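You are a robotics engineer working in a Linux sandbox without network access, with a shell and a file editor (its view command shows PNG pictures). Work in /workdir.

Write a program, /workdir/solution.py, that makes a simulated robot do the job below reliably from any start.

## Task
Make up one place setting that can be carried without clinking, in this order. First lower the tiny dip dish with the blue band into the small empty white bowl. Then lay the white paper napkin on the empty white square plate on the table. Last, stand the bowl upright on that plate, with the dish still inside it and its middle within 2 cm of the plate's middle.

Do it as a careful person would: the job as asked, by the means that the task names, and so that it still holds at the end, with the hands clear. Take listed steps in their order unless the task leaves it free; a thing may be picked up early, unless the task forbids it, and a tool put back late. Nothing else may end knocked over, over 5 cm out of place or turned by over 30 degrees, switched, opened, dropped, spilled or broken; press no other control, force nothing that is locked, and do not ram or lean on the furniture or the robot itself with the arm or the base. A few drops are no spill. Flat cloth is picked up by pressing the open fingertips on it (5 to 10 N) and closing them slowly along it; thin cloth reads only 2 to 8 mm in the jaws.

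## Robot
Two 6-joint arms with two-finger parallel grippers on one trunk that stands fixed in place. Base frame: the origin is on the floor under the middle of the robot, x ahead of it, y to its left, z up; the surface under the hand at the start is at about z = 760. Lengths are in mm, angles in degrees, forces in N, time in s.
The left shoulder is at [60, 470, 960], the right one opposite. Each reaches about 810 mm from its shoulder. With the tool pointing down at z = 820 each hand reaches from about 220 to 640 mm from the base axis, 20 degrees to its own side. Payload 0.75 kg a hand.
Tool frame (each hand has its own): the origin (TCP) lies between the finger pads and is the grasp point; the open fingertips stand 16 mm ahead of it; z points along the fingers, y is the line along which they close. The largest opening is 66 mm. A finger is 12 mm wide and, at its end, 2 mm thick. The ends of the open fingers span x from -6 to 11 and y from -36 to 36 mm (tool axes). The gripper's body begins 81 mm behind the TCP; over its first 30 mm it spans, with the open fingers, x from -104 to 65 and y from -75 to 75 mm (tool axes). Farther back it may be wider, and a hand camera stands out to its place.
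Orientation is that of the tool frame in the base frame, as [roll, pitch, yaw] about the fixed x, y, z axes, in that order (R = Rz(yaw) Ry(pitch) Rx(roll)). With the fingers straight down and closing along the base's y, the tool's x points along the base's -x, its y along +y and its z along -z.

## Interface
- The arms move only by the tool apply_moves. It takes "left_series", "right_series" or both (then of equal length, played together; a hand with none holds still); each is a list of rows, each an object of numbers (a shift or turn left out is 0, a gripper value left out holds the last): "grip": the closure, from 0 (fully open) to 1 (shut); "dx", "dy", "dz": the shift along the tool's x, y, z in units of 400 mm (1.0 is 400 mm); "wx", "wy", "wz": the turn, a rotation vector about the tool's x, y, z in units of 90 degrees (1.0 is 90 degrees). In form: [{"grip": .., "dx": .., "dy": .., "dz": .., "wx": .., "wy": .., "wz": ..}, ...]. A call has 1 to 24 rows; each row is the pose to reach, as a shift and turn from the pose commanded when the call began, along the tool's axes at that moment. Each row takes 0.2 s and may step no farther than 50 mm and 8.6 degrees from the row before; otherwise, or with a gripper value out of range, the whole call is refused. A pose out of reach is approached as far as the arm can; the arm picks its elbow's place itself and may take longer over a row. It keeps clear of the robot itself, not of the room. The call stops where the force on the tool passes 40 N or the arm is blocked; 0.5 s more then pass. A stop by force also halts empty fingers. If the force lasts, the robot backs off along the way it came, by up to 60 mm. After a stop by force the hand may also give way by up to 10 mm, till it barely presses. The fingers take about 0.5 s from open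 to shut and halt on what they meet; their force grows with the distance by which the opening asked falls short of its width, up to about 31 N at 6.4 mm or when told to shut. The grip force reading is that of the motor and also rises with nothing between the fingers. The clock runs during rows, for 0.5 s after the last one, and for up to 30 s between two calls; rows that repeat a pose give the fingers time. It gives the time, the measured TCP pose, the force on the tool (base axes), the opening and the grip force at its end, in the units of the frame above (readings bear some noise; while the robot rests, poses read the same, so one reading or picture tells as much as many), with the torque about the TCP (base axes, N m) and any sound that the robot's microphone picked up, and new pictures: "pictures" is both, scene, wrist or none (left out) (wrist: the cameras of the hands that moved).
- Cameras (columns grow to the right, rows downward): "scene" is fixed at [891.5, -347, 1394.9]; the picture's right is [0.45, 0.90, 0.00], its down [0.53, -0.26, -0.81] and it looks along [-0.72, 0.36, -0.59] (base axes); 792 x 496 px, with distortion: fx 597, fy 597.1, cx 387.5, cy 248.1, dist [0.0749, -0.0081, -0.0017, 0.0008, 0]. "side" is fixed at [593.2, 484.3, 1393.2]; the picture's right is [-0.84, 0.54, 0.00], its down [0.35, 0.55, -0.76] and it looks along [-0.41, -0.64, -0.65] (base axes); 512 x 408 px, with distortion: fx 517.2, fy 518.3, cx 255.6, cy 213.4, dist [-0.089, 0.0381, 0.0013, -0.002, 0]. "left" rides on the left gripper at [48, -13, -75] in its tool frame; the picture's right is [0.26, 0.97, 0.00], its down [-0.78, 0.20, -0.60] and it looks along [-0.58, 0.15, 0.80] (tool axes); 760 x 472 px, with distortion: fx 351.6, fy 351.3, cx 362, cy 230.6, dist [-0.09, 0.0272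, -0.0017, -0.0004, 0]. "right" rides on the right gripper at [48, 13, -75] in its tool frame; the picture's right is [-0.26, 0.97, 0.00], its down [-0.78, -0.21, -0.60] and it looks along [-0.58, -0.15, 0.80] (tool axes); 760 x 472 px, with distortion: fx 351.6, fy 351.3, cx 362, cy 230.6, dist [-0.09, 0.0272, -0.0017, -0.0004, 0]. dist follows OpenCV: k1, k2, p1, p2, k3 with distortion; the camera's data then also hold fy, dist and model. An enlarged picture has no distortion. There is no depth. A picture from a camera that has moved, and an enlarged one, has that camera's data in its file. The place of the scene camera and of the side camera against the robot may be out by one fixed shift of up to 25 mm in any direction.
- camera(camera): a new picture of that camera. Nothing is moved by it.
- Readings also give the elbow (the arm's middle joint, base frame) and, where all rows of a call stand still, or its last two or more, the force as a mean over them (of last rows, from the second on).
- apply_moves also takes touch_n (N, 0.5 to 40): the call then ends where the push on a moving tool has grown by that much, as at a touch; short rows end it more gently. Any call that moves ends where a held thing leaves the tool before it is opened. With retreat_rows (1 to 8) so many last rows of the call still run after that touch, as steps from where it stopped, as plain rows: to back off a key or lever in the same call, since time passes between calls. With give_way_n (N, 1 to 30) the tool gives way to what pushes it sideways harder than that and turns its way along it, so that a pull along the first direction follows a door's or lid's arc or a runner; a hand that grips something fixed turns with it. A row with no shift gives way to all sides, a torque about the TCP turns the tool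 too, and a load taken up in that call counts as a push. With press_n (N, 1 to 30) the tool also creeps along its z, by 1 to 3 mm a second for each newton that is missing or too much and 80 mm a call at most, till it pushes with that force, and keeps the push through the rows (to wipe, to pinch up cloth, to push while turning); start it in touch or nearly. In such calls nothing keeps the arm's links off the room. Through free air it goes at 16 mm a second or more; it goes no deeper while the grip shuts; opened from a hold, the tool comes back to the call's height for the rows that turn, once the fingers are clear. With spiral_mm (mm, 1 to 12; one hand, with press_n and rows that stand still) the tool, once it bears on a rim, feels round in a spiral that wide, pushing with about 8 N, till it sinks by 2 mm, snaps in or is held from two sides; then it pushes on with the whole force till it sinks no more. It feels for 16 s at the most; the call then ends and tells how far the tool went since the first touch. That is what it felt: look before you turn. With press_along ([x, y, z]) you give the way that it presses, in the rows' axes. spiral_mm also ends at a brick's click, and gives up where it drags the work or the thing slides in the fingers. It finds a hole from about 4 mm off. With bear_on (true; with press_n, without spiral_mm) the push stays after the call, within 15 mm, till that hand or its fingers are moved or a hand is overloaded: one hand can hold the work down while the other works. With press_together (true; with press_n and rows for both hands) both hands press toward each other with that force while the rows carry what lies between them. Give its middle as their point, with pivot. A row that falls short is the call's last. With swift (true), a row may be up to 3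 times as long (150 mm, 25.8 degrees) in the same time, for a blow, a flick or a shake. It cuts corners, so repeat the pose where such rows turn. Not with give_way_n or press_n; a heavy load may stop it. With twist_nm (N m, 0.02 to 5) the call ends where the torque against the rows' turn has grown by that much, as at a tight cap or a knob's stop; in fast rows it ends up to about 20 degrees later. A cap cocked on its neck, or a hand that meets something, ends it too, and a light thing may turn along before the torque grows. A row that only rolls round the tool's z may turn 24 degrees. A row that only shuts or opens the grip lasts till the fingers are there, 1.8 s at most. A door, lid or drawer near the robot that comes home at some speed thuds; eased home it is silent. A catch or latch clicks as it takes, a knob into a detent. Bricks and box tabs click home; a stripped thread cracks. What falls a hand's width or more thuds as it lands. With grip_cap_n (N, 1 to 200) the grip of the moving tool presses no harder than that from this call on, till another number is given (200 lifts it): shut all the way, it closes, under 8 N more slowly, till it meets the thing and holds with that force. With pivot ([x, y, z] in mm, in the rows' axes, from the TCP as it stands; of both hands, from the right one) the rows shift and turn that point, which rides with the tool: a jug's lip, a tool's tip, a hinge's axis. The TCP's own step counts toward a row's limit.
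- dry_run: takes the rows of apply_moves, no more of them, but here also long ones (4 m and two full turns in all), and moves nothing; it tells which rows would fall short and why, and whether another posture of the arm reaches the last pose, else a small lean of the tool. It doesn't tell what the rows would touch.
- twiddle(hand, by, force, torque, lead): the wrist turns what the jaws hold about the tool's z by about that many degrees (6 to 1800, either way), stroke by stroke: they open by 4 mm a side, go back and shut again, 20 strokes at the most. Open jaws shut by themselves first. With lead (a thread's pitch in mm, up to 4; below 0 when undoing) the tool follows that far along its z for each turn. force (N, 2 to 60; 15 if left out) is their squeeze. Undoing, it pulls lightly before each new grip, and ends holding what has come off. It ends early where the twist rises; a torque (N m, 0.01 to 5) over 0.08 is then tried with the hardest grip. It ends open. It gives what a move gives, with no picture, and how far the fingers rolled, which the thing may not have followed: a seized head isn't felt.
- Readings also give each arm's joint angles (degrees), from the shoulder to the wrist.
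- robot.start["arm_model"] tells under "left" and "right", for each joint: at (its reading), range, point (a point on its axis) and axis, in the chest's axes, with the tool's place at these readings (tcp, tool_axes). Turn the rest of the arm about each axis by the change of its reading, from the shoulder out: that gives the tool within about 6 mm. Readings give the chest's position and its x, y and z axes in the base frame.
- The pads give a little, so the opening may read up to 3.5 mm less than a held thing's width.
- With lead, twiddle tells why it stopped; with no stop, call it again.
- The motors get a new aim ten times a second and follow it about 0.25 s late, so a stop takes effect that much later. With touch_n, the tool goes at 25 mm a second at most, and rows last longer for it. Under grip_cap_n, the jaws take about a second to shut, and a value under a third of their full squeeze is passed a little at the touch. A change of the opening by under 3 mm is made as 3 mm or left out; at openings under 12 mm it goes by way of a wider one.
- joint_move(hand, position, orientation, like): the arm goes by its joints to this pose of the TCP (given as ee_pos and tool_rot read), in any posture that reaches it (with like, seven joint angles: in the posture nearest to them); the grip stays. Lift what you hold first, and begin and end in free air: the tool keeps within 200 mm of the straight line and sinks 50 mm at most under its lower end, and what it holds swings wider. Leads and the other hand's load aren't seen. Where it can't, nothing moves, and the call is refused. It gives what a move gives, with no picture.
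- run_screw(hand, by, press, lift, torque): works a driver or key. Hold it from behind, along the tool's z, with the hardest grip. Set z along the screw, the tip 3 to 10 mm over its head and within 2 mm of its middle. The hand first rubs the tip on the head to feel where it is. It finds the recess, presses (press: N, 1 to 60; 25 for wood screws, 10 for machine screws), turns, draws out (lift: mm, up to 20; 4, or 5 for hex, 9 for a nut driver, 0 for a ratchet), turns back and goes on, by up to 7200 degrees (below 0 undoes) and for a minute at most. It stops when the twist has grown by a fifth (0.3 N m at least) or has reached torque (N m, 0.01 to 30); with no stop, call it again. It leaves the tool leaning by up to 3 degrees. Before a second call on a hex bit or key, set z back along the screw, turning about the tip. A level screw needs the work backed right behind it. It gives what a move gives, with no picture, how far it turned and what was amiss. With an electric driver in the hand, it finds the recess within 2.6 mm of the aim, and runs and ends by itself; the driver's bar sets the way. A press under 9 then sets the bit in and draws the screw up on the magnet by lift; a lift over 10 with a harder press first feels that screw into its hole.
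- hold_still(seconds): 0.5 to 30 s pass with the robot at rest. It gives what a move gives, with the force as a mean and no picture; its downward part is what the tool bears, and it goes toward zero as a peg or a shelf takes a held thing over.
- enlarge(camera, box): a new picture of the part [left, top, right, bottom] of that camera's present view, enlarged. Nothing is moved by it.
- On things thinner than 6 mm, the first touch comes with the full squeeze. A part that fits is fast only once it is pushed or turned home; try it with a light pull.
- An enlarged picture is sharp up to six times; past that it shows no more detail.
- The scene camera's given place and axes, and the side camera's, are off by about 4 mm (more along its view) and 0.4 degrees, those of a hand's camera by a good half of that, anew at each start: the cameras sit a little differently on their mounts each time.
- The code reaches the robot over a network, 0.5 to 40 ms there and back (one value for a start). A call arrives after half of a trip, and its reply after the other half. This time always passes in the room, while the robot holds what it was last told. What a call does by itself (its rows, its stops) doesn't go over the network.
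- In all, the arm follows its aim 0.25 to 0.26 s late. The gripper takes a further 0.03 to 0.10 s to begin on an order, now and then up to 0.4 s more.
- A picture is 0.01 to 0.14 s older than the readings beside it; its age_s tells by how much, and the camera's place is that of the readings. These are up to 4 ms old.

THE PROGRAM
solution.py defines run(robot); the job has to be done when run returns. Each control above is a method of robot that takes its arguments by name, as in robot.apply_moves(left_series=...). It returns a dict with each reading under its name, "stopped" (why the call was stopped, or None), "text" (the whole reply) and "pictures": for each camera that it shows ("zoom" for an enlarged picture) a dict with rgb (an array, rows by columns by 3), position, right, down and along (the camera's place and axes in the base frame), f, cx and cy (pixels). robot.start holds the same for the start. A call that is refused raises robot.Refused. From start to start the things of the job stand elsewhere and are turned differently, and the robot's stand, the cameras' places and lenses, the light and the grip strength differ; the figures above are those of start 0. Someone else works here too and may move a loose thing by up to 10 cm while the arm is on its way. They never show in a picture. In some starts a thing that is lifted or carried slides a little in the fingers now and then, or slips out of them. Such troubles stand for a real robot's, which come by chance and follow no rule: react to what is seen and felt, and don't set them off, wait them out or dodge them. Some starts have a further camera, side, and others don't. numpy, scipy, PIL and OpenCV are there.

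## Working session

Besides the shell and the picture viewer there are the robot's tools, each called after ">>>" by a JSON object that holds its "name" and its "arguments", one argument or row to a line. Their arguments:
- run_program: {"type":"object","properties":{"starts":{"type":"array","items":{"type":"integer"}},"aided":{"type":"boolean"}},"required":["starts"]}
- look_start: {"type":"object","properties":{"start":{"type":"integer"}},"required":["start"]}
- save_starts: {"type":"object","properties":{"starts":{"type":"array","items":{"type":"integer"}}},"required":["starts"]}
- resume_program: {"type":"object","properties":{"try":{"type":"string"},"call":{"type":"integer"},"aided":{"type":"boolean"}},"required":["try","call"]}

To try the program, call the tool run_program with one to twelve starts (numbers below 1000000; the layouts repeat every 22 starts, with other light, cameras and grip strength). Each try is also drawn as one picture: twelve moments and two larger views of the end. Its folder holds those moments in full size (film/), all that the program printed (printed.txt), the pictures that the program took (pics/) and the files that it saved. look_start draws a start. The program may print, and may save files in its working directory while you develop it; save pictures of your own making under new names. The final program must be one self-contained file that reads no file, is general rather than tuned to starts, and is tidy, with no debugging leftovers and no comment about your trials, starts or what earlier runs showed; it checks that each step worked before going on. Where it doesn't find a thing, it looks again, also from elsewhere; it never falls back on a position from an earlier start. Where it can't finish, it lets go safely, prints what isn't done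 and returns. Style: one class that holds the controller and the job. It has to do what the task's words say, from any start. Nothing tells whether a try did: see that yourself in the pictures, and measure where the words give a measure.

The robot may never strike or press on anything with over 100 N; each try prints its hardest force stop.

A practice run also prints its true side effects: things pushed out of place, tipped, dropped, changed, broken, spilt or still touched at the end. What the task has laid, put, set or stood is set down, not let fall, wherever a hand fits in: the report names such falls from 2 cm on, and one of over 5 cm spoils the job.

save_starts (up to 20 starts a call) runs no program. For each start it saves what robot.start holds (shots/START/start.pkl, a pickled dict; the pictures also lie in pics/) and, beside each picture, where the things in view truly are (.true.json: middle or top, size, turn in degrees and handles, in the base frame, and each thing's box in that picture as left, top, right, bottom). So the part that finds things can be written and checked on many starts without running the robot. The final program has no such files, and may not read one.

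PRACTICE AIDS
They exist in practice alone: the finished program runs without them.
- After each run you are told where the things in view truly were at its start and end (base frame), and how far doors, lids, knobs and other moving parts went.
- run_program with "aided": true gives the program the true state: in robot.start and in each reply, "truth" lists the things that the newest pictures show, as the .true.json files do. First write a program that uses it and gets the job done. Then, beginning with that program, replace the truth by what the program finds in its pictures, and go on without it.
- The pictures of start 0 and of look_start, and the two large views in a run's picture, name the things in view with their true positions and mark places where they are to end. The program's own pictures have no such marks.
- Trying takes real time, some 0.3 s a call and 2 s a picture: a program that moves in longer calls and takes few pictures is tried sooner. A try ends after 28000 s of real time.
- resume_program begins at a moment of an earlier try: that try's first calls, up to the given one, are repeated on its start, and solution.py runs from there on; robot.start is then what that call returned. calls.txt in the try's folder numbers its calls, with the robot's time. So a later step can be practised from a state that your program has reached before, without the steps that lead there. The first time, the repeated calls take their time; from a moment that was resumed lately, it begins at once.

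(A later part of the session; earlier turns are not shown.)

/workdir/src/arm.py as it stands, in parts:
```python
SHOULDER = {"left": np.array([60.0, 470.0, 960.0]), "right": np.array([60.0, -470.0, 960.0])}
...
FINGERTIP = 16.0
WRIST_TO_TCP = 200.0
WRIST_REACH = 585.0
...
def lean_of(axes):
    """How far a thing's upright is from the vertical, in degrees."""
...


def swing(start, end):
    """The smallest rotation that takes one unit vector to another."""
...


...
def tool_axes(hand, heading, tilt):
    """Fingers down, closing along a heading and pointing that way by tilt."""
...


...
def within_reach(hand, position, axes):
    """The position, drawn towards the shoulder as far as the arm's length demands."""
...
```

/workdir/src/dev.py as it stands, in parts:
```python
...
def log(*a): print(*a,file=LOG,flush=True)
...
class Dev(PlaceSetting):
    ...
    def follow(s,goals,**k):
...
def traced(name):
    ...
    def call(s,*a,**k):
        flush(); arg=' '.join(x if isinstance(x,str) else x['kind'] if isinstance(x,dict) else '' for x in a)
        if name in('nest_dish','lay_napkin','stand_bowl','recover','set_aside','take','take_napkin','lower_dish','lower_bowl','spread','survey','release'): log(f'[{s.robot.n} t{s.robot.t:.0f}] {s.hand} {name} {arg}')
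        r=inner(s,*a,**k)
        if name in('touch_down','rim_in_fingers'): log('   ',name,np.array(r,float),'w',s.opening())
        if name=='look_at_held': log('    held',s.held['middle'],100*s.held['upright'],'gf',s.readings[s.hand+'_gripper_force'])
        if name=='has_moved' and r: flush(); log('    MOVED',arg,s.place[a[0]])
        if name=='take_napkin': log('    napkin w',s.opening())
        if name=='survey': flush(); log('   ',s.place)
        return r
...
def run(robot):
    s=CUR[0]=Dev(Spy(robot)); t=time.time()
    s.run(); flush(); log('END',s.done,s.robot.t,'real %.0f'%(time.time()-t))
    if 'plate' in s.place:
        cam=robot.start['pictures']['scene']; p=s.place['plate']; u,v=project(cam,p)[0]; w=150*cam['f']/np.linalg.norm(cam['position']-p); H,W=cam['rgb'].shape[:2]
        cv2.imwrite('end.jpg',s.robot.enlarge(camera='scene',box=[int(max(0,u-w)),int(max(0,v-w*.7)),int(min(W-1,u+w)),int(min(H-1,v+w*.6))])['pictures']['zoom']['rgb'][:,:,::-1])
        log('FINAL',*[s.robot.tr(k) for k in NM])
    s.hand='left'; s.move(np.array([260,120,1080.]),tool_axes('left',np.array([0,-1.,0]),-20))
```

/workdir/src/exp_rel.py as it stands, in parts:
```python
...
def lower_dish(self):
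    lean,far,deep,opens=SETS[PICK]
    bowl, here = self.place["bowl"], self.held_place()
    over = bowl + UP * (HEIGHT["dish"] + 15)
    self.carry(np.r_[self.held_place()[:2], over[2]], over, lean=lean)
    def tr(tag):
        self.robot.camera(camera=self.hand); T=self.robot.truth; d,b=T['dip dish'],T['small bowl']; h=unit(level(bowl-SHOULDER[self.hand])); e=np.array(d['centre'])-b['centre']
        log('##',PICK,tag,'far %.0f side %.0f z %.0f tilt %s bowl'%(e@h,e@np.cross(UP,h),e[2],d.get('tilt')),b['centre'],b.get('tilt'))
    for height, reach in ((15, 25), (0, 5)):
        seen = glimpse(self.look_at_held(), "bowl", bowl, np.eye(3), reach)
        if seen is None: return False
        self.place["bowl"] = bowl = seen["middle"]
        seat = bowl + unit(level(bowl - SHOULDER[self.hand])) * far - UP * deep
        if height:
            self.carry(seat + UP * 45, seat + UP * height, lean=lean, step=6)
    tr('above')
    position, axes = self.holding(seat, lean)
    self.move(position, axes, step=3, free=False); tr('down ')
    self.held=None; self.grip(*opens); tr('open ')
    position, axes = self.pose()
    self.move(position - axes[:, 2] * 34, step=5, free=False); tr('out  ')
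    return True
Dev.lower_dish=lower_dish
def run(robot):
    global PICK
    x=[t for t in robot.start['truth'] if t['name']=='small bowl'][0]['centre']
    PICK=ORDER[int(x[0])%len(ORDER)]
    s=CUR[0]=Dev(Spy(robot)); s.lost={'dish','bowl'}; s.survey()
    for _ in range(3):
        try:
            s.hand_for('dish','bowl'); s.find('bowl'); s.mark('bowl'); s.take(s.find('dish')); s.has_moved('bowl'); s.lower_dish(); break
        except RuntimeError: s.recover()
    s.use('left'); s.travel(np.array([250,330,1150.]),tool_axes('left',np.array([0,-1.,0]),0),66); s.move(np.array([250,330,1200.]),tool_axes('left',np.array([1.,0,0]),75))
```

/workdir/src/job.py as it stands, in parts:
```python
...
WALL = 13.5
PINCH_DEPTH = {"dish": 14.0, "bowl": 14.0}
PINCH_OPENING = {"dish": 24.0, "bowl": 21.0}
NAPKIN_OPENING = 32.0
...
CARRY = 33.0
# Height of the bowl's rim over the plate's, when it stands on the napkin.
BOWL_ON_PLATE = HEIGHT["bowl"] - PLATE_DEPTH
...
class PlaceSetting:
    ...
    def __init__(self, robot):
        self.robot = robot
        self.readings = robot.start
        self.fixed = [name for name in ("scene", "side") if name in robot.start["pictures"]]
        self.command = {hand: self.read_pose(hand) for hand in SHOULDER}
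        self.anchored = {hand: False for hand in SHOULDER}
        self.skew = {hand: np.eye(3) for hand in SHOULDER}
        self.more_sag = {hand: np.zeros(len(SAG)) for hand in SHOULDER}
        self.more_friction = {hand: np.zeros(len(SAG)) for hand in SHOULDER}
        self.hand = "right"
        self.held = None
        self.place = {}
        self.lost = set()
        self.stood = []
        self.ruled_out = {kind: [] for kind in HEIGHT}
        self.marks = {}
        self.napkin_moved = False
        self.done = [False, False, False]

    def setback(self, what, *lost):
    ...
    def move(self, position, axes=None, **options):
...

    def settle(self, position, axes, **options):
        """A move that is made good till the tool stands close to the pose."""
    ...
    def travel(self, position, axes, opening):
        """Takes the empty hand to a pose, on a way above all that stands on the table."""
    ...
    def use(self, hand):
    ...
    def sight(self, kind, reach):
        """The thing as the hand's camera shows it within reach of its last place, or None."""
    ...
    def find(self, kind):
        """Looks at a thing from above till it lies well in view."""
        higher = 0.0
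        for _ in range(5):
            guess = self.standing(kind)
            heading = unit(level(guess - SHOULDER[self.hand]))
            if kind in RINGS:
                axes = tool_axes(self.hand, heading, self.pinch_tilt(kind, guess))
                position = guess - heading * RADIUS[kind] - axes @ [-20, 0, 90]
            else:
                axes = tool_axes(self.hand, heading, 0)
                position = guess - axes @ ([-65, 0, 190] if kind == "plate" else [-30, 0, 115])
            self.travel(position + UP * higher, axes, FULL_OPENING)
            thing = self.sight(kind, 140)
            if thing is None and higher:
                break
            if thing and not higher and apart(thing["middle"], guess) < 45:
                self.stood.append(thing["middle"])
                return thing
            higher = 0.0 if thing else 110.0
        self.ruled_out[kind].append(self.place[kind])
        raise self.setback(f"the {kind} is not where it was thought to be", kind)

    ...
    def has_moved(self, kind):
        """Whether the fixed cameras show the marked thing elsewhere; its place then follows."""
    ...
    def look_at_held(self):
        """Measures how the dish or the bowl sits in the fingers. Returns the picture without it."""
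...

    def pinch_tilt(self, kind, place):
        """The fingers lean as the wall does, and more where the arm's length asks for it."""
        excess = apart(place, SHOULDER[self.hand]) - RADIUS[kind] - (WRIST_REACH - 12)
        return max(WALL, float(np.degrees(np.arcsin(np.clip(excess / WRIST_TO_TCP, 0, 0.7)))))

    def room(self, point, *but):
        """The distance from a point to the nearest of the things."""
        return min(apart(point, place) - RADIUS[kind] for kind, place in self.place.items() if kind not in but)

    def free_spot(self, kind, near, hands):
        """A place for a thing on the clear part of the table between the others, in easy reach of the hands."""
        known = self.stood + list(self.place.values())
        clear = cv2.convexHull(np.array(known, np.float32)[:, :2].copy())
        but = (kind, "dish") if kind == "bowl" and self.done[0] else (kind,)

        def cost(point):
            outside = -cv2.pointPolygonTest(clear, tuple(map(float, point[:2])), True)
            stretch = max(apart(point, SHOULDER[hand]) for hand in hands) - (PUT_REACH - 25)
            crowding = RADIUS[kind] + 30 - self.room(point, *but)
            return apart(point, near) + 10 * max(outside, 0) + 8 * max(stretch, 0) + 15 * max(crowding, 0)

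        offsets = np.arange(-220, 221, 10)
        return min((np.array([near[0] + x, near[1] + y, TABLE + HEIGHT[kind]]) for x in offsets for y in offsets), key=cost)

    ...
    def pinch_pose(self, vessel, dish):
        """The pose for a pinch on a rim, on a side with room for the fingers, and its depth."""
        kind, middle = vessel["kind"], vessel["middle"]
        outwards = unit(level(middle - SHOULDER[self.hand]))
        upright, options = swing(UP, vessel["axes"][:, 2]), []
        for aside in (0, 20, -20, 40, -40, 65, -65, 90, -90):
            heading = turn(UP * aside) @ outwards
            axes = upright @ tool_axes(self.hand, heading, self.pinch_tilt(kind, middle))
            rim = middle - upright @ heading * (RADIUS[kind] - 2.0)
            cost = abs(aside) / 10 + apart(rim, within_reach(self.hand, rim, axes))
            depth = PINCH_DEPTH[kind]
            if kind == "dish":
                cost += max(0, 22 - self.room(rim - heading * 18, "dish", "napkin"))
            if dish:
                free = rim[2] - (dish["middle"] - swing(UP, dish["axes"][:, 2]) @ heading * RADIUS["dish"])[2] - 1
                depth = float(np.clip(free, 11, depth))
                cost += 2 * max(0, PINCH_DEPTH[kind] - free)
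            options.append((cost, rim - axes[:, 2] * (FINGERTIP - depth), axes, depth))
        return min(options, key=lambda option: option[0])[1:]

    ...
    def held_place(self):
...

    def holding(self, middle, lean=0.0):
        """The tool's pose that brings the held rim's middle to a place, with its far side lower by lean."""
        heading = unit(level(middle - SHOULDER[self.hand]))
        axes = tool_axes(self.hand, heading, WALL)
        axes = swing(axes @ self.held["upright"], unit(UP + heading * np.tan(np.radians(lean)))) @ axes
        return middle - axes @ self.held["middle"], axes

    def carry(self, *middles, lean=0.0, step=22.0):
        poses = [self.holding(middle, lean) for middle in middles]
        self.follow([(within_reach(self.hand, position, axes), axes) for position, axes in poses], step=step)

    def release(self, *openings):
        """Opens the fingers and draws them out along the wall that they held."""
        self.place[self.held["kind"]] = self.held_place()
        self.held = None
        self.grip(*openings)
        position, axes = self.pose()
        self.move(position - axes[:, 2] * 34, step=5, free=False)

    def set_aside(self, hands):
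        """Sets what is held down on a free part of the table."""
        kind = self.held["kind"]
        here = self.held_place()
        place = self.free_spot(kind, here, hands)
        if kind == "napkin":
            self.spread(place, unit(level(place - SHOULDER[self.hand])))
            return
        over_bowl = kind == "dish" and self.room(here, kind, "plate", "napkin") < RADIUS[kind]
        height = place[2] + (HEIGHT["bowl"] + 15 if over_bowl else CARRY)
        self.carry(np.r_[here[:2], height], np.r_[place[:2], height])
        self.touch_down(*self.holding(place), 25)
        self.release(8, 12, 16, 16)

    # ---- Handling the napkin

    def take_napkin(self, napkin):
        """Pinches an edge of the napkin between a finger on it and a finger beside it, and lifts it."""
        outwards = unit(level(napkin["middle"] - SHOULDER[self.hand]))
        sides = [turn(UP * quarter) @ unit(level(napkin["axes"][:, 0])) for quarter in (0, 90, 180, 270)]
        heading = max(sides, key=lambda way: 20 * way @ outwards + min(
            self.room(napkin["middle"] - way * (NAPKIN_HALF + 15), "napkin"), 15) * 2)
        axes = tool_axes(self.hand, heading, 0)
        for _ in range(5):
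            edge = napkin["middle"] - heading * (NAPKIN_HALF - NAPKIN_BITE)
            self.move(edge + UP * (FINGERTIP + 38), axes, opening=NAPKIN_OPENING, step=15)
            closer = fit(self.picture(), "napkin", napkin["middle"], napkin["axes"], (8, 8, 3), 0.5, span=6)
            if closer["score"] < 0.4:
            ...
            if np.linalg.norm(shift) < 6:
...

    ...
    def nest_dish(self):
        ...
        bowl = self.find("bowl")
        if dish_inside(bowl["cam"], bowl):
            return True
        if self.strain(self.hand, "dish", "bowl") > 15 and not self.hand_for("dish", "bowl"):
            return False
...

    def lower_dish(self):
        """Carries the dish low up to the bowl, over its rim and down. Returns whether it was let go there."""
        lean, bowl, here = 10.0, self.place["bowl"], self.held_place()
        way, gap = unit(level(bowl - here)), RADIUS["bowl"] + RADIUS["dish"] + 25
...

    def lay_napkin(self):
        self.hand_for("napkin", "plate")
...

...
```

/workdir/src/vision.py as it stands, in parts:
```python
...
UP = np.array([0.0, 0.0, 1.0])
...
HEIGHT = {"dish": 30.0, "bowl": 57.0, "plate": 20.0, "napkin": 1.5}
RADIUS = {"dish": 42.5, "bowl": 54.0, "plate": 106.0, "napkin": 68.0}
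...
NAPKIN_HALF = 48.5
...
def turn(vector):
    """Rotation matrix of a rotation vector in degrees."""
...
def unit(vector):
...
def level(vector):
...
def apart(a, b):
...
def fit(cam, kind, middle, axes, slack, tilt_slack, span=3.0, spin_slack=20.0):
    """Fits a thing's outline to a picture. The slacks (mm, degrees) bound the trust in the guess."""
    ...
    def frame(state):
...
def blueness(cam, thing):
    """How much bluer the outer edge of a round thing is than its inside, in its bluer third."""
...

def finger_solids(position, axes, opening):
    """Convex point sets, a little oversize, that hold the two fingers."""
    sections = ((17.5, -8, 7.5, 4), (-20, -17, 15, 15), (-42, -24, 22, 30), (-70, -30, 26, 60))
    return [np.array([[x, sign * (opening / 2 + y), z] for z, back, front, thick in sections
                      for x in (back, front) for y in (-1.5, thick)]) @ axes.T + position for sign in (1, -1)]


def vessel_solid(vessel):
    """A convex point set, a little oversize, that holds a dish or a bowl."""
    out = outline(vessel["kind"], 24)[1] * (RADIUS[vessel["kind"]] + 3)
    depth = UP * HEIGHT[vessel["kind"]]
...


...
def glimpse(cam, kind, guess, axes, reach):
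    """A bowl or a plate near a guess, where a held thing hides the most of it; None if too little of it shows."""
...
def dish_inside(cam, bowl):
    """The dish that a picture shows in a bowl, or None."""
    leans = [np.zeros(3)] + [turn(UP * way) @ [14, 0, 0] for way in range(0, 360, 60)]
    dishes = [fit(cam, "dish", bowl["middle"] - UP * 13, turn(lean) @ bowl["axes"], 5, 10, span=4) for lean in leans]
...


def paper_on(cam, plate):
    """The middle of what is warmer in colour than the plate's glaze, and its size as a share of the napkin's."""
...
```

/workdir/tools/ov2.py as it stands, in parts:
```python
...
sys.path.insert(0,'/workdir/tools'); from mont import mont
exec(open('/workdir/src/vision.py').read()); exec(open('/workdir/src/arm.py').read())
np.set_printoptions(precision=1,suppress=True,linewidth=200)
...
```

```bash
cd /workdir && python3 - <<'E'
def sub(s,a,b,n=1):
    assert s.count(a)>=1,(a,s.count(a)); return s.replace(a,b)
def between(s,a,b,new):
    i=s.index(a); j=s.index(b,i); return s[:i]+new+s[j:]
p='src/vision.py'; s=open(p).read()
s=between(s,'def finger_solids','def vessel_solid','''def finger_solids(position, axes, opening):
    """Convex point sets, a little oversize, that hold the two fingers."""
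    # Sections of a finger: place along the tool's z, extent along its x, and thickness.
    sections = np.array([[-70, -30, 26, 60], [-42, -24, 22, 30], [-20, -17, 15, 15], [17.5, -8, 7.5, 4]])
    sections = np.array([np.interp(np.linspace(0, 3, 13), range(4), column) for column in sections.T]).T
    return [np.array([[x, sign * (opening / 2 + y), z] for z, back, front, thick in sections
                      for x in (back, 0, front) for y in (-1.5, thick)]) @ axes.T + position for sign in (1, -1)]


''')
s=between(s,'    leans = [np.zeros(3)]','def paper_on','''    leans = [turn(UP * way) @ [lean, 0, 0] for lean, step in ((0, 360), (14, 60), (30, 40)) for way in range(0, 360, step)]
    dishes = [fit(cam, "dish", bowl["middle"] - UP * 13, turn(lean) @ bowl["axes"], 5, 10, span=4) for lean in leans]
    dish = max(dishes, key=lambda thing: thing["score"])
    inside_bowl = apart(dish["middle"], bowl["middle"]) < 20
    return dish if inside_bowl and dish["score"] > 0.45 and blueness(cam, dish) > 0.04 else None


''')
open(p,'w').write(s)

p='src/job.py'; s=open(p).read()
s=sub(s,'''# Height of the bowl's rim over the plate's''','''# Depth of the dish's rim under the bowl's, when it sits level.
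DISH_SUNK = 16.0
# Height of the bowl's rim over the plate's''')
s=sub(s,"        self.napkin_moved = False\n","        self.napkin_moved = False\n        self.presses = 0\n")
s=between(s,'    def room(self','    def free_spot','''    def crowding(self, position, axes, opening, *but):
        """How far the hand at a pose would reach into the things, with a margin round them."""
        body = np.array([[x, y, -81] for x in (-104, -50, 0, 65) for y in (-75, 0, 75)]) @ axes.T + position
        points = np.vstack([body, *finger_solids(position, axes, opening)])
        return max([0.0] + [np.minimum(RADIUS[kind] + 5 - np.linalg.norm((points - place)[:, :2], axis=1),
                                       place[2] + 4 - points[:, 2]).max()
                            for kind, place in self.place.items() if kind not in but])

''')
s=sub(s,'''            crowding = RADIUS[kind] + 30 - self.room(point, *but)
            return apart(point, near) + 10 * max(outside, 0) + 8 * max(stretch, 0) + 15 * max(crowding, 0)
''','''            overlap = max(RADIUS[kind] + RADIUS[other] + (45 if other == "bowl" else 25) - apart(point, place)
                          for other, place in self.place.items() if other not in but)
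            return apart(point, near) + 10 * max(outside, 0) + 8 * max(stretch, 0) + 15 * max(overlap, 0)
''')
s=between(s,'            cost = abs(aside) / 10','            if dish:','''            depth, but = PINCH_DEPTH[kind], ("dish", kind, "napkin")
            cost = abs(aside) / 10 + 3 * apart(rim, within_reach(self.hand, rim, axes))
            cost += 3 * self.crowding(rim, axes, PINCH_OPENING[kind], *but)
''')
s=between(s,'    def holding(self','    def release','''    def holding(self, middle):
        """The tool's pose that holds the rim level with its middle at a place."""
        axes = tool_axes(self.hand, unit(level(middle - SHOULDER[self.hand])), WALL)
        axes = swing(axes @ self.held["upright"], UP) @ axes
        return middle - axes @ self.held["middle"], axes

    def carry(self, *middles, step=22.0):
        poses = [self.holding(middle) for middle in middles]
        self.follow([(within_reach(self.hand, position, axes), axes) for position, axes in poses], step=step)

''')
s=sub(s,'''        over_bowl = kind == "dish" and self.room(here, kind, "plate", "napkin") < RADIUS[kind]
''','''        over_bowl = kind == "dish" and apart(here, self.place["bowl"]) < RADIUS["dish"] + RADIUS["bowl"]
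''')
s=sub(s,'''    # ---- Handling the napkin
''','''    def level_dish(self, bowl, dish):
        """Presses the high side of the dish's rim down with the shut fingertips, whose width lies across it."""
        self.presses += 1
        high, outwards = -unit(level(dish["axes"][:, 2])), unit(level(bowl["middle"] - SHOULDER[self.hand]))
        axes = min((tool_axes(self.hand, sign * np.cross(UP, high), 0) for sign in (1, -1)),
                   key=lambda frame: frame[:, 0] @ outwards)
        spoke = high * (RADIUS["dish"] - 4)
        tilt = self.tilt_to_reach(bowl["middle"] + spoke)
        axes = swing(-UP, tool_axes(self.hand, outwards, tilt)[:, 2]) @ axes
        self.move(bowl["middle"] + spoke - axes[:, 2] * (FINGERTIP + 30), axes, opening=0, step=15)
        bowl = self.sight("bowl", 30)
        dish = bowl and dish_inside(bowl["cam"], bowl)
        if dish:
            top = dish["middle"] + swing(UP, dish["axes"][:, 2]) @ spoke - axes[:, 2] * FINGERTIP
            seat = bowl["middle"] + spoke - UP * (DISH_SUNK - 1) - axes[:, 2] * FINGERTIP
            self.settle(top + UP * 9, axes, step=4)
            self.follow([(top, axes), (seat, axes)], step=2.5, free=False)
            self.move(seat - axes[:, 2] * 45, axes, step=6)

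    # ---- Handling the napkin
''')
s=between(s,'    def pinch_tilt','    def crowding','''    def tilt_to_reach(self, point):
        """How far the fingers have to point outwards for the arm to reach a point on the table."""
        excess = apart(point, SHOULDER[self.hand]) - (WRIST_REACH - 12)
        return float(np.degrees(np.arcsin(np.clip(excess / WRIST_TO_TCP, 0, 0.7))))

    def pinch_tilt(self, kind, middle):
        """The fingers lean as the wall does, and more where the arm's length asks for it."""
        return max(WALL, self.tilt_to_reach(middle - unit(level(middle - SHOULDER[self.hand])) * RADIUS[kind]))

''')
s=between(s,'        heading = max(sides, key','        axes = tool_axes(self.hand, heading, 0)\n        for _ in range(5):\n            edge','''        heading = max(sides, key=lambda way: 10 * way @ outwards - 3 * self.crowding(
            napkin["middle"] - way * NAPKIN_HALF + UP * FINGERTIP, tool_axes(self.hand, way, 0), NAPKIN_OPENING, "napkin"))
''')
s=sub(s,'''        if dish_inside(bowl["cam"], bowl):
            return True
''','''        dish = dish_inside(bowl["cam"], bowl)
        if dish:
            self.place["dish"] = dish["middle"]
            if lean_of(dish["axes"]) < 10 or self.presses == 3:
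                return True
            self.level_dish(bowl, dish)
            return False
''')
s=between(s,'        lean, bowl, here = 10.0','    def lay_napkin','''        bowl, here = self.place["bowl"], self.held_place()
        way, gap = unit(level(bowl - here)), RADIUS["bowl"] + RADIUS["dish"] + 25
        if apart(here, bowl) > gap + 20 and here[2] < bowl[2] + 20:
            self.carry(np.r_[(bowl - way * gap)[:2], here[2]])
            self.look_at_held()
            if self.has_moved("bowl"):
                return False
        over = bowl + UP * (HEIGHT["dish"] + 15)
        self.carry(np.r_[self.held_place()[:2], over[2]], over)
        for heights, reach in (((42, 14), 25), ((0,), 5)):
            seen = glimpse(self.look_at_held(), "bowl", bowl, np.eye(3), reach)
            if seen is None:
                self.carry(np.r_[self.held_place()[:2], over[2]])
                return False
            self.place["bowl"] = bowl = seen["middle"]
            # The outer finger fits between the two walls till the dish's rim is just under the bowl's.
            lowest = bowl + unit(level(bowl - SHOULDER[self.hand])) * 2 - UP * 2.5
            self.carry(*[lowest + UP * height for height in heights], step=5 if heights[0] else 3, free=heights[0] > 0)
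        self.release(7, 7, 7, 7)
        return True

''')
s=sub(s,"def carry(self, *middles, step=22.0):","def carry(self, *middles, step=22.0, free=True):")
s=sub(s,"for position, axes in poses], step=step)","for position, axes in poses], step=step, free=free)")
open(p,'w').write(s)
p='src/dev.py'; s=open(p).read()
s=s.replace("'lower_dish','lower_bowl'","'lower_dish','level_dish','lower_bowl'")
i=s.index("    s.hand='left'; s.move(")
s=s[:i]+"    s.use('left'); s.travel(np.array([250,330,1150.]),tool_axes('left',np.array([0,-1.,0]),0),66); s.move(np.array([250,330,1200.]),tool_axes('left',np.array([1.,0,0]),75))\n"
open(p,'w').write(s)
E
cat > tools/sm <<'E'
#!/usr/bin/env python3
"""one-line-per-event summary of dev logs"""
import sys,re,glob
for d in sorted(sum([glob.glob(a) for a in sys.argv[1:]],[])):
    out=[]; last=''
    try: L=open(d+'/log.txt').read().split('\n')
    except OSError: print(d,'no log'); continue
    for i,l in enumerate(L):
        l=re.sub(r'\s+',' ',l).strip().replace('[ ','[')
        m=re.match(r'\[(\d+) t\d+\] (\w)\w+ (\w+) ?(.*)',l)
        if m:
            n=m.group(3)
            if n in('take','take_napkin','level_dish','set_aside','survey'): out.append('%s:%s%s@%s'%(m.group(2),n.replace('take_napkin','take'),' '+m.group(4)[:1] if n.startswith('take') else '',m.group(1)))
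        elif 'SETBACK' in l: out.append('!!'+l[13:70].replace('stopped in row','row'))
        elif 'SOUND' in l or 'MOVED' in l: out.append(l[:50] if 'SOUND' in l else 'MOVED')
        elif l.startswith('rim_in'): out.append('d%s'%re.findall(r'[\d.]+',l)[1].split('.')[0])
        elif l.startswith('touch_down'): out.append('td%.0f'%float(l.split()[1]))
        elif l.startswith('paper'): m=re.match(r'paper \[(\S+) (\S+) .*size (\S+)',l); out.append('paper(%s,%s,%s)'%m.groups())
        elif re.match(r'\d+_[lr]_dish',l) and i and re.search(r'_[lr]_bowl b0\.[4-9]',L[i-1]) and re.search(r' s0\.[5-9]',l): out.append('tilt'+re.search(r'lean (\d+)',l).group(1)+'/'+(re.search(r'tilt (\d+)',l) or ['','?'])[1])
        elif l.startswith('END'): out.append(l.replace('True','T').replace('False','F'))
        elif l.startswith('FINAL') and 'T:' in l: out.append(l.replace('T:','').replace('FINAL',''))
    print(d[5:],' '.join(out))
E
chmod +x tools/sm; tools/mk; tools/sm 'runs/017*'
```

```text
017_start0 r:survey@0 l:take d@12 d13 d12 d8 d8 d8 tilt2/4 r:take n@43 td-7 td2 paper(2.2,5.8,0.74) tilt5/4 r:take b@70 d9 d16 d16 td6 tilt1/0 END [T, T, T] 133.1 real 277  dish [333 -172 795] tilt 0 bowl [333 -172 797] tilt 0 plate [335 -172 770] tilt 0 [337 -169 771] top 786.0 open 0.83
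017_start14 r:survey@0 r:take d@12 d12 d7 d12 d12 d10 tilt18/18 r:take n@43 td-9 td-4 paper(11.2,3.1,0.88) tilt17/18 r:take b@70 d11 d14 d17 td5 tilt24/28 END [T, T, T] 144.7 real 281  dish [408 -201 800] tilt 28 bowl [399 -203 797] tilt 0 plate [404 -214 770] tilt 0 [414 -208 771] top 789.0 open 0.9
```

>>> {"name": "run_program", "arguments": {
  "starts": [1,5,17,4],
  "aided": true
}}

```text
start 1: the program ran to its end; ended at 197 s after 121 calls; force stops 0; side effects: none; picture: runs/020_start1/film.png
truly, at the start (base frame, mm): dip dish middle [662.0, -168.0, 775.0], turned 108.0 degrees; small bowl middle [433.0, 80.0, 788.0], turned 146.0 degrees; paper napkin middle [440.0, -390.0, 761.0], its own corners [[379.0, -355.0, 760.0], [399.0, -447.0, 760.0], [495.0, -429.0, 760.0], [477.0, -336.0, 761.0]], 100% lying open; plate at the table edge middle [420.0, -200.0, 770.0], turned -90.0 degrees; wrapper roller handle middle [309.0, 220.0, 817.0], turned to -0.0 degrees (shut 0.0, open 30.0); dough disc middle [462.0, 278.0, 765.0]; wrapper roller middle [291.0, 344.0, 780.0], turned to 0.0 degrees (shut 0.0, open 360.0); dough disc middle [397.0, 355.0, 765.0]
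truly, at the end (base frame, mm): dip dish middle [412.0, -199.0, 795.0], turned 125.0 degrees; small bowl middle [412.0, -199.0, 797.0], turned 126.0 degrees; paper napkin middle [416.0, -204.0, 772.0], its own corners [[371.0, -165.0, 768.0], [369.0, -240.0, 789.0], [462.0, -251.0, 773.0], [457.0, -157.0, 772.0]], 89% lying open; plate at the table edge middle [407.0, -201.0, 770.0], turned -91.0 degrees; wrapper roller handle middle [309.0, 220.0, 817.0], turned to -0.0 degrees (shut 0.0, open 30.0); chopsticks middle [510.0, -710.0, 764.0], turned -2.0 degrees; wrapper roller middle [291.0, 344.0, 780.0], turned to 0.0 degrees (shut 0.0, open 360.0); teaspoon middle [550.0, -630.0, 767.0], turned -10.0 degrees; wrapper roller swivel middle [276.0, 479.0, 781.0], turned to 0.0 degrees (shut 0.0, open 360.0)
truly, parts that move: wrapper roller handle turns from 0 (shut) to 30 (open) degrees: -0 at the start, -0 to -0 on the way, -0 at the end; wrapper roller turns from 0 (shut) to 360 (open) degrees: 0 at the start, 0 to 0 on the way, 0 at the end; wrapper roller swivel turns from 0 (shut) to 360 (open) degrees: 0 at the start, 0 to 0 on the way, 0 at the end

start 5: the program ran to its end; ended at 222 s after 149 calls; force stops 0; side effects: none; picture: runs/020_start5/film.png
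truly, at the start (base frame, mm): dip dish middle [589.0, -200.0, 775.0], turned -1.0 degrees; small bowl middle [417.0, 119.0, 788.0], turned -55.0 degrees; paper napkin middle [440.0, -390.0, 761.0], its own corners [[379.0, -355.0, 760.0], [399.0, -447.0, 760.0], [495.0, -429.0, 760.0], [477.0, -336.0, 761.0]], 100% lying open; plate at the table edge middle [363.0, -151.0, 770.0], turned -169.0 degrees; wrapper roller handle middle [309.0, 220.0, 817.0], turned to -0.0 degrees (shut 0.0, open 30.0); wrapper roller middle [291.0, 344.0, 780.0], turned to 0.0 degrees (shut 0.0, open 360.0); dough disc middle [462.0, 278.0, 765.0]; dough disc middle [397.0, 355.0, 765.0]
truly, at the end (base frame, mm): dip dish middle [350.0, -158.0, 795.0], turned 9.0 degrees; small bowl middle [350.0, -158.0, 797.0], turned -68.0 degrees; paper napkin middle [365.0, -148.0, 772.0], its own corners [[307.0, -128.0, 789.0], [324.0, -191.0, 785.0], [419.0, -186.0, 772.0], [399.0, -94.0, 778.0]], 94% lying open; plate at the table edge middle [355.0, -153.0, 770.0], turned -169.0 degrees; wrapper roller handle middle [311.0, 220.0, 817.0], turned to -0.0 degrees (shut 0.0, open 30.0); chopsticks middle [510.0, -710.0, 764.0], turned -2.0 degrees; wrapper roller middle [292.0, 344.0, 780.0], turned to -6.3 degrees (shut 0.0, open 360.0); teaspoon middle [550.0, -630.0, 767.0], turned -10.0 degrees; wrapper roller swivel middle [276.0, 479.0, 781.0], turned to 0.5 degrees (shut 0.0, open 360.0)
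truly, parts that move: wrapper roller handle turns from 0 (shut) to 30 (open) degrees: -0 at the start, -0 to -0 on the way, -0 at the end; wrapper roller turns from 0 (shut) to 360 (open) degrees: 0 at the start, -6.3 to 0 on the way, -6.3 at the end; wrapper roller swivel turns from 0 (shut) to 360 (open) degrees: 0 at the start, 0 to 0.5 on the way, 0.5 at the end

start 17: the program ran to its end; ended at 182 s after 115 calls; force stops 0; side effects: none; picture: runs/020_start17/film.png
truly, at the start (base frame, mm): dip dish middle [554.0, -151.0, 775.0], turned -87.0 degrees; small bowl middle [499.0, 101.0, 788.0], turned 27.0 degrees; paper napkin middle [390.0, -340.0, 761.0], its own corners [[329.0, -305.0, 760.0], [349.0, -397.0, 760.0], [445.0, -379.0, 760.0], [427.0, -286.0, 761.0]], 100% lying open; plate at the table edge middle [311.0, -145.0, 770.0], turned 124.0 degrees; wrapper roller handle middle [258.0, 270.0, 817.0], turned to -0.0 degrees (shut 0.0, open 30.0); dough disc middle [412.0, 328.0, 765.0]; wrapper roller middle [241.0, 394.0, 780.0], turned to 0.0 degrees (shut 0.0, open 360.0)
truly, at the end (base frame, mm): dip dish middle [299.0, -151.0, 795.0], turned -64.0 degrees; small bowl middle [299.0, -151.0, 797.0], turned 13.0 degrees; paper napkin middle [300.0, -149.0, 772.0], its own corners [[249.0, -150.0, 798.0], [286.0, -201.0, 792.0], [366.0, -162.0, 770.0], [309.0, -86.0, 771.0]], 92% lying open; plate at the table edge middle [302.0, -152.0, 770.0], turned 123.0 degrees; chopsticks middle [460.0, -660.0, 764.0], turned -2.0 degrees; teaspoon middle [500.0, -580.0, 767.0], turned -10.0 degrees; wrapper roller handle middle [258.0, 270.0, 817.0], turned to -0.0 degrees (shut 0.0, open 30.0); wrapper roller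 middle [241.0, 394.0, 780.0], turned to 0.0 degrees (shut 0.0, open 360.0); dough disc middle [347.0, 405.0, 765.0]
truly, parts that move: wrapper roller handle turns from 0 (shut) to 30 (open) degrees: -0 at the start, -0 to -0 on the way, -0 at the end; wrapper roller turns from 0 (shut) to 360 (open) degrees: 0 at the start, 0 to 0 on the way, 0 at the end; wrapper roller swivel turns from 0 (shut) to 360 (open) degrees: 0 at the start, 0 to 0 on the way, 0 at the end

start 4: the program ran to its end; ended at 140 s after 97 calls; force stops 0; side effects: none; picture: runs/020_start4/film.png
truly, at the start (base frame, mm): dip dish middle [644.0, -332.0, 775.0], turned 83.0 degrees; small bowl middle [254.0, -224.0, 788.0], turned 78.0 degrees; paper napkin middle [390.0, -640.0, 761.0], its own corners [[329.0, -605.0, 760.0], [349.0, -697.0, 760.0], [445.0, -679.0, 760.0], [427.0, -586.0, 761.0]], 100% lying open; plate at the table edge middle [352.0, -436.0, 770.0], turned 121.0 degrees; wrapper roller handle middle [258.0, -30.0, 817.0], turned to -0.0 degrees (shut 0.0, open 30.0); wrapper roller middle [241.0, 94.0, 780.0], turned to 0.0 degrees (shut 0.0, open 360.0); dough disc middle [412.0, 28.0, 765.0]; dough disc middle [347.0, 105.0, 765.0]; wrapper roller swivel middle [226.0, 229.0, 781.0], turned to 0.0 degrees (shut 0.0, open 360.0); dough piece middle [552.0, 171.0, 772.0]; dough piece middle [566.0, 197.0, 773.0]; dough piece middle [622.0, 126.0, 772.0]; dough piece middle [608.0, 183.0, 771.0]
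truly, at the end (base frame, mm): dip dish middle [351.0, -439.0, 795.0], turned 60.0 degrees; small bowl middle [351.0, -439.0, 797.0], turned 34.0 degrees; paper napkin middle [352.0, -440.0, 771.0], its own corners [[290.0, -425.0, 769.0], [324.0, -495.0, 783.0], [413.0, -463.0, 772.0], [356.0, -390.0, 768.0]], 84% lying open; plate at the table edge middle [345.0, -442.0, 770.0], turned 120.0 degrees; wrapper roller swivel middle [226.0, 229.0, 781.0], turned to 0.0 degrees (shut 0.0, open 360.0)
truly, parts that move: wrapper roller handle turns from 0 (shut) to 30 (open) degrees: -0 at the start, -0 to -0 on the way, -0 at the end; wrapper roller turns from 0 (shut) to 360 (open) degrees: 0 at the start, 0 to 0 on the way, 0 at the end; wrapper roller swivel turns from 0 (shut) to 360 (open) degrees: 0 at the start, 0 to 0 on the way, 0 at the end
```

```bash
cd /workdir && tools/sm 'runs/020*'
```

```text
020_start1 r:survey@0 l:take b@8 d16 d17 l:set_aside@16 td1 r:take d@30 d14 d10 d11 d15 d15 tilt17/16 l:level_dish@53 tilt21/16 tilt3/6 r:take n@69 td-2 td-1 paper(11.9,-1.2,0.89) tilt6/6 r:take b@96 d13 d9 d9 td1 tilt2/1 END [T, T, T] 189.4 real 380  dish [412 -199 795] tilt 1 bowl [412 -199 797] tilt 0 plate [407 -201 770] tilt 0 [416 -204 772] top 789.0 open 0.89
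020_start17 r:survey@0 l:take b@8 d12 d14 l:set_aside@16 td-4 r:take d@30 d14 d13 d9 d15 d9 tilt1/0 r:take n@60 td-8 td-3 paper(-0.9,4.3,0.92) tilt2/0 r:take b@87 d13 d16 d18 td1 tilt2/0 END [T, T, T] 174.9 real 376  dish [299 -151 795] tilt 0 bowl [299 -151 797] tilt 0 plate [302 -152 770] tilt 0 [300 -149 772] top 798.0 open 0.92
020_start4 r:survey@0 r:take d@12 d12 d9 d12 d13 d11 tilt1/3 r:take n@44 td-7 td-4 paper(8.5,2.6,0.74) tilt2/3 r:take b@71 d11 d17 d24 td8 tilt51/0 END [T, T, T] 133.3 real 290  dish [351 -439 795] tilt 0 bowl [351 -439 797] tilt 0 plate [345 -442 770] tilt 0 [352 -440 771] top 783.0 open 0.84
020_start5 r:survey@0 l:take b@8 d9 d14 l:set_aside@17 td7 r:take d@30 d14 d12 d14 d14 d16 tilt13/14 l:level_dish@53 tilt20/14 tilt2/3 r:take n@69 td-6 td-5 paper(10.8,2.7,0.93) tilt3/3 r:take b@98 d13 d18 d19 td1 tilt2/0 r:take b@123 d13 d18 d15 td-2 tilt2/0 END [T, T, T] 215.5 real 452  dish [350 -158 795] tilt 0 bowl [350 -158 797] tilt 0 plate [355 -153 770] tilt 0 [365 -148 772] top 789.0 open 0.94
```

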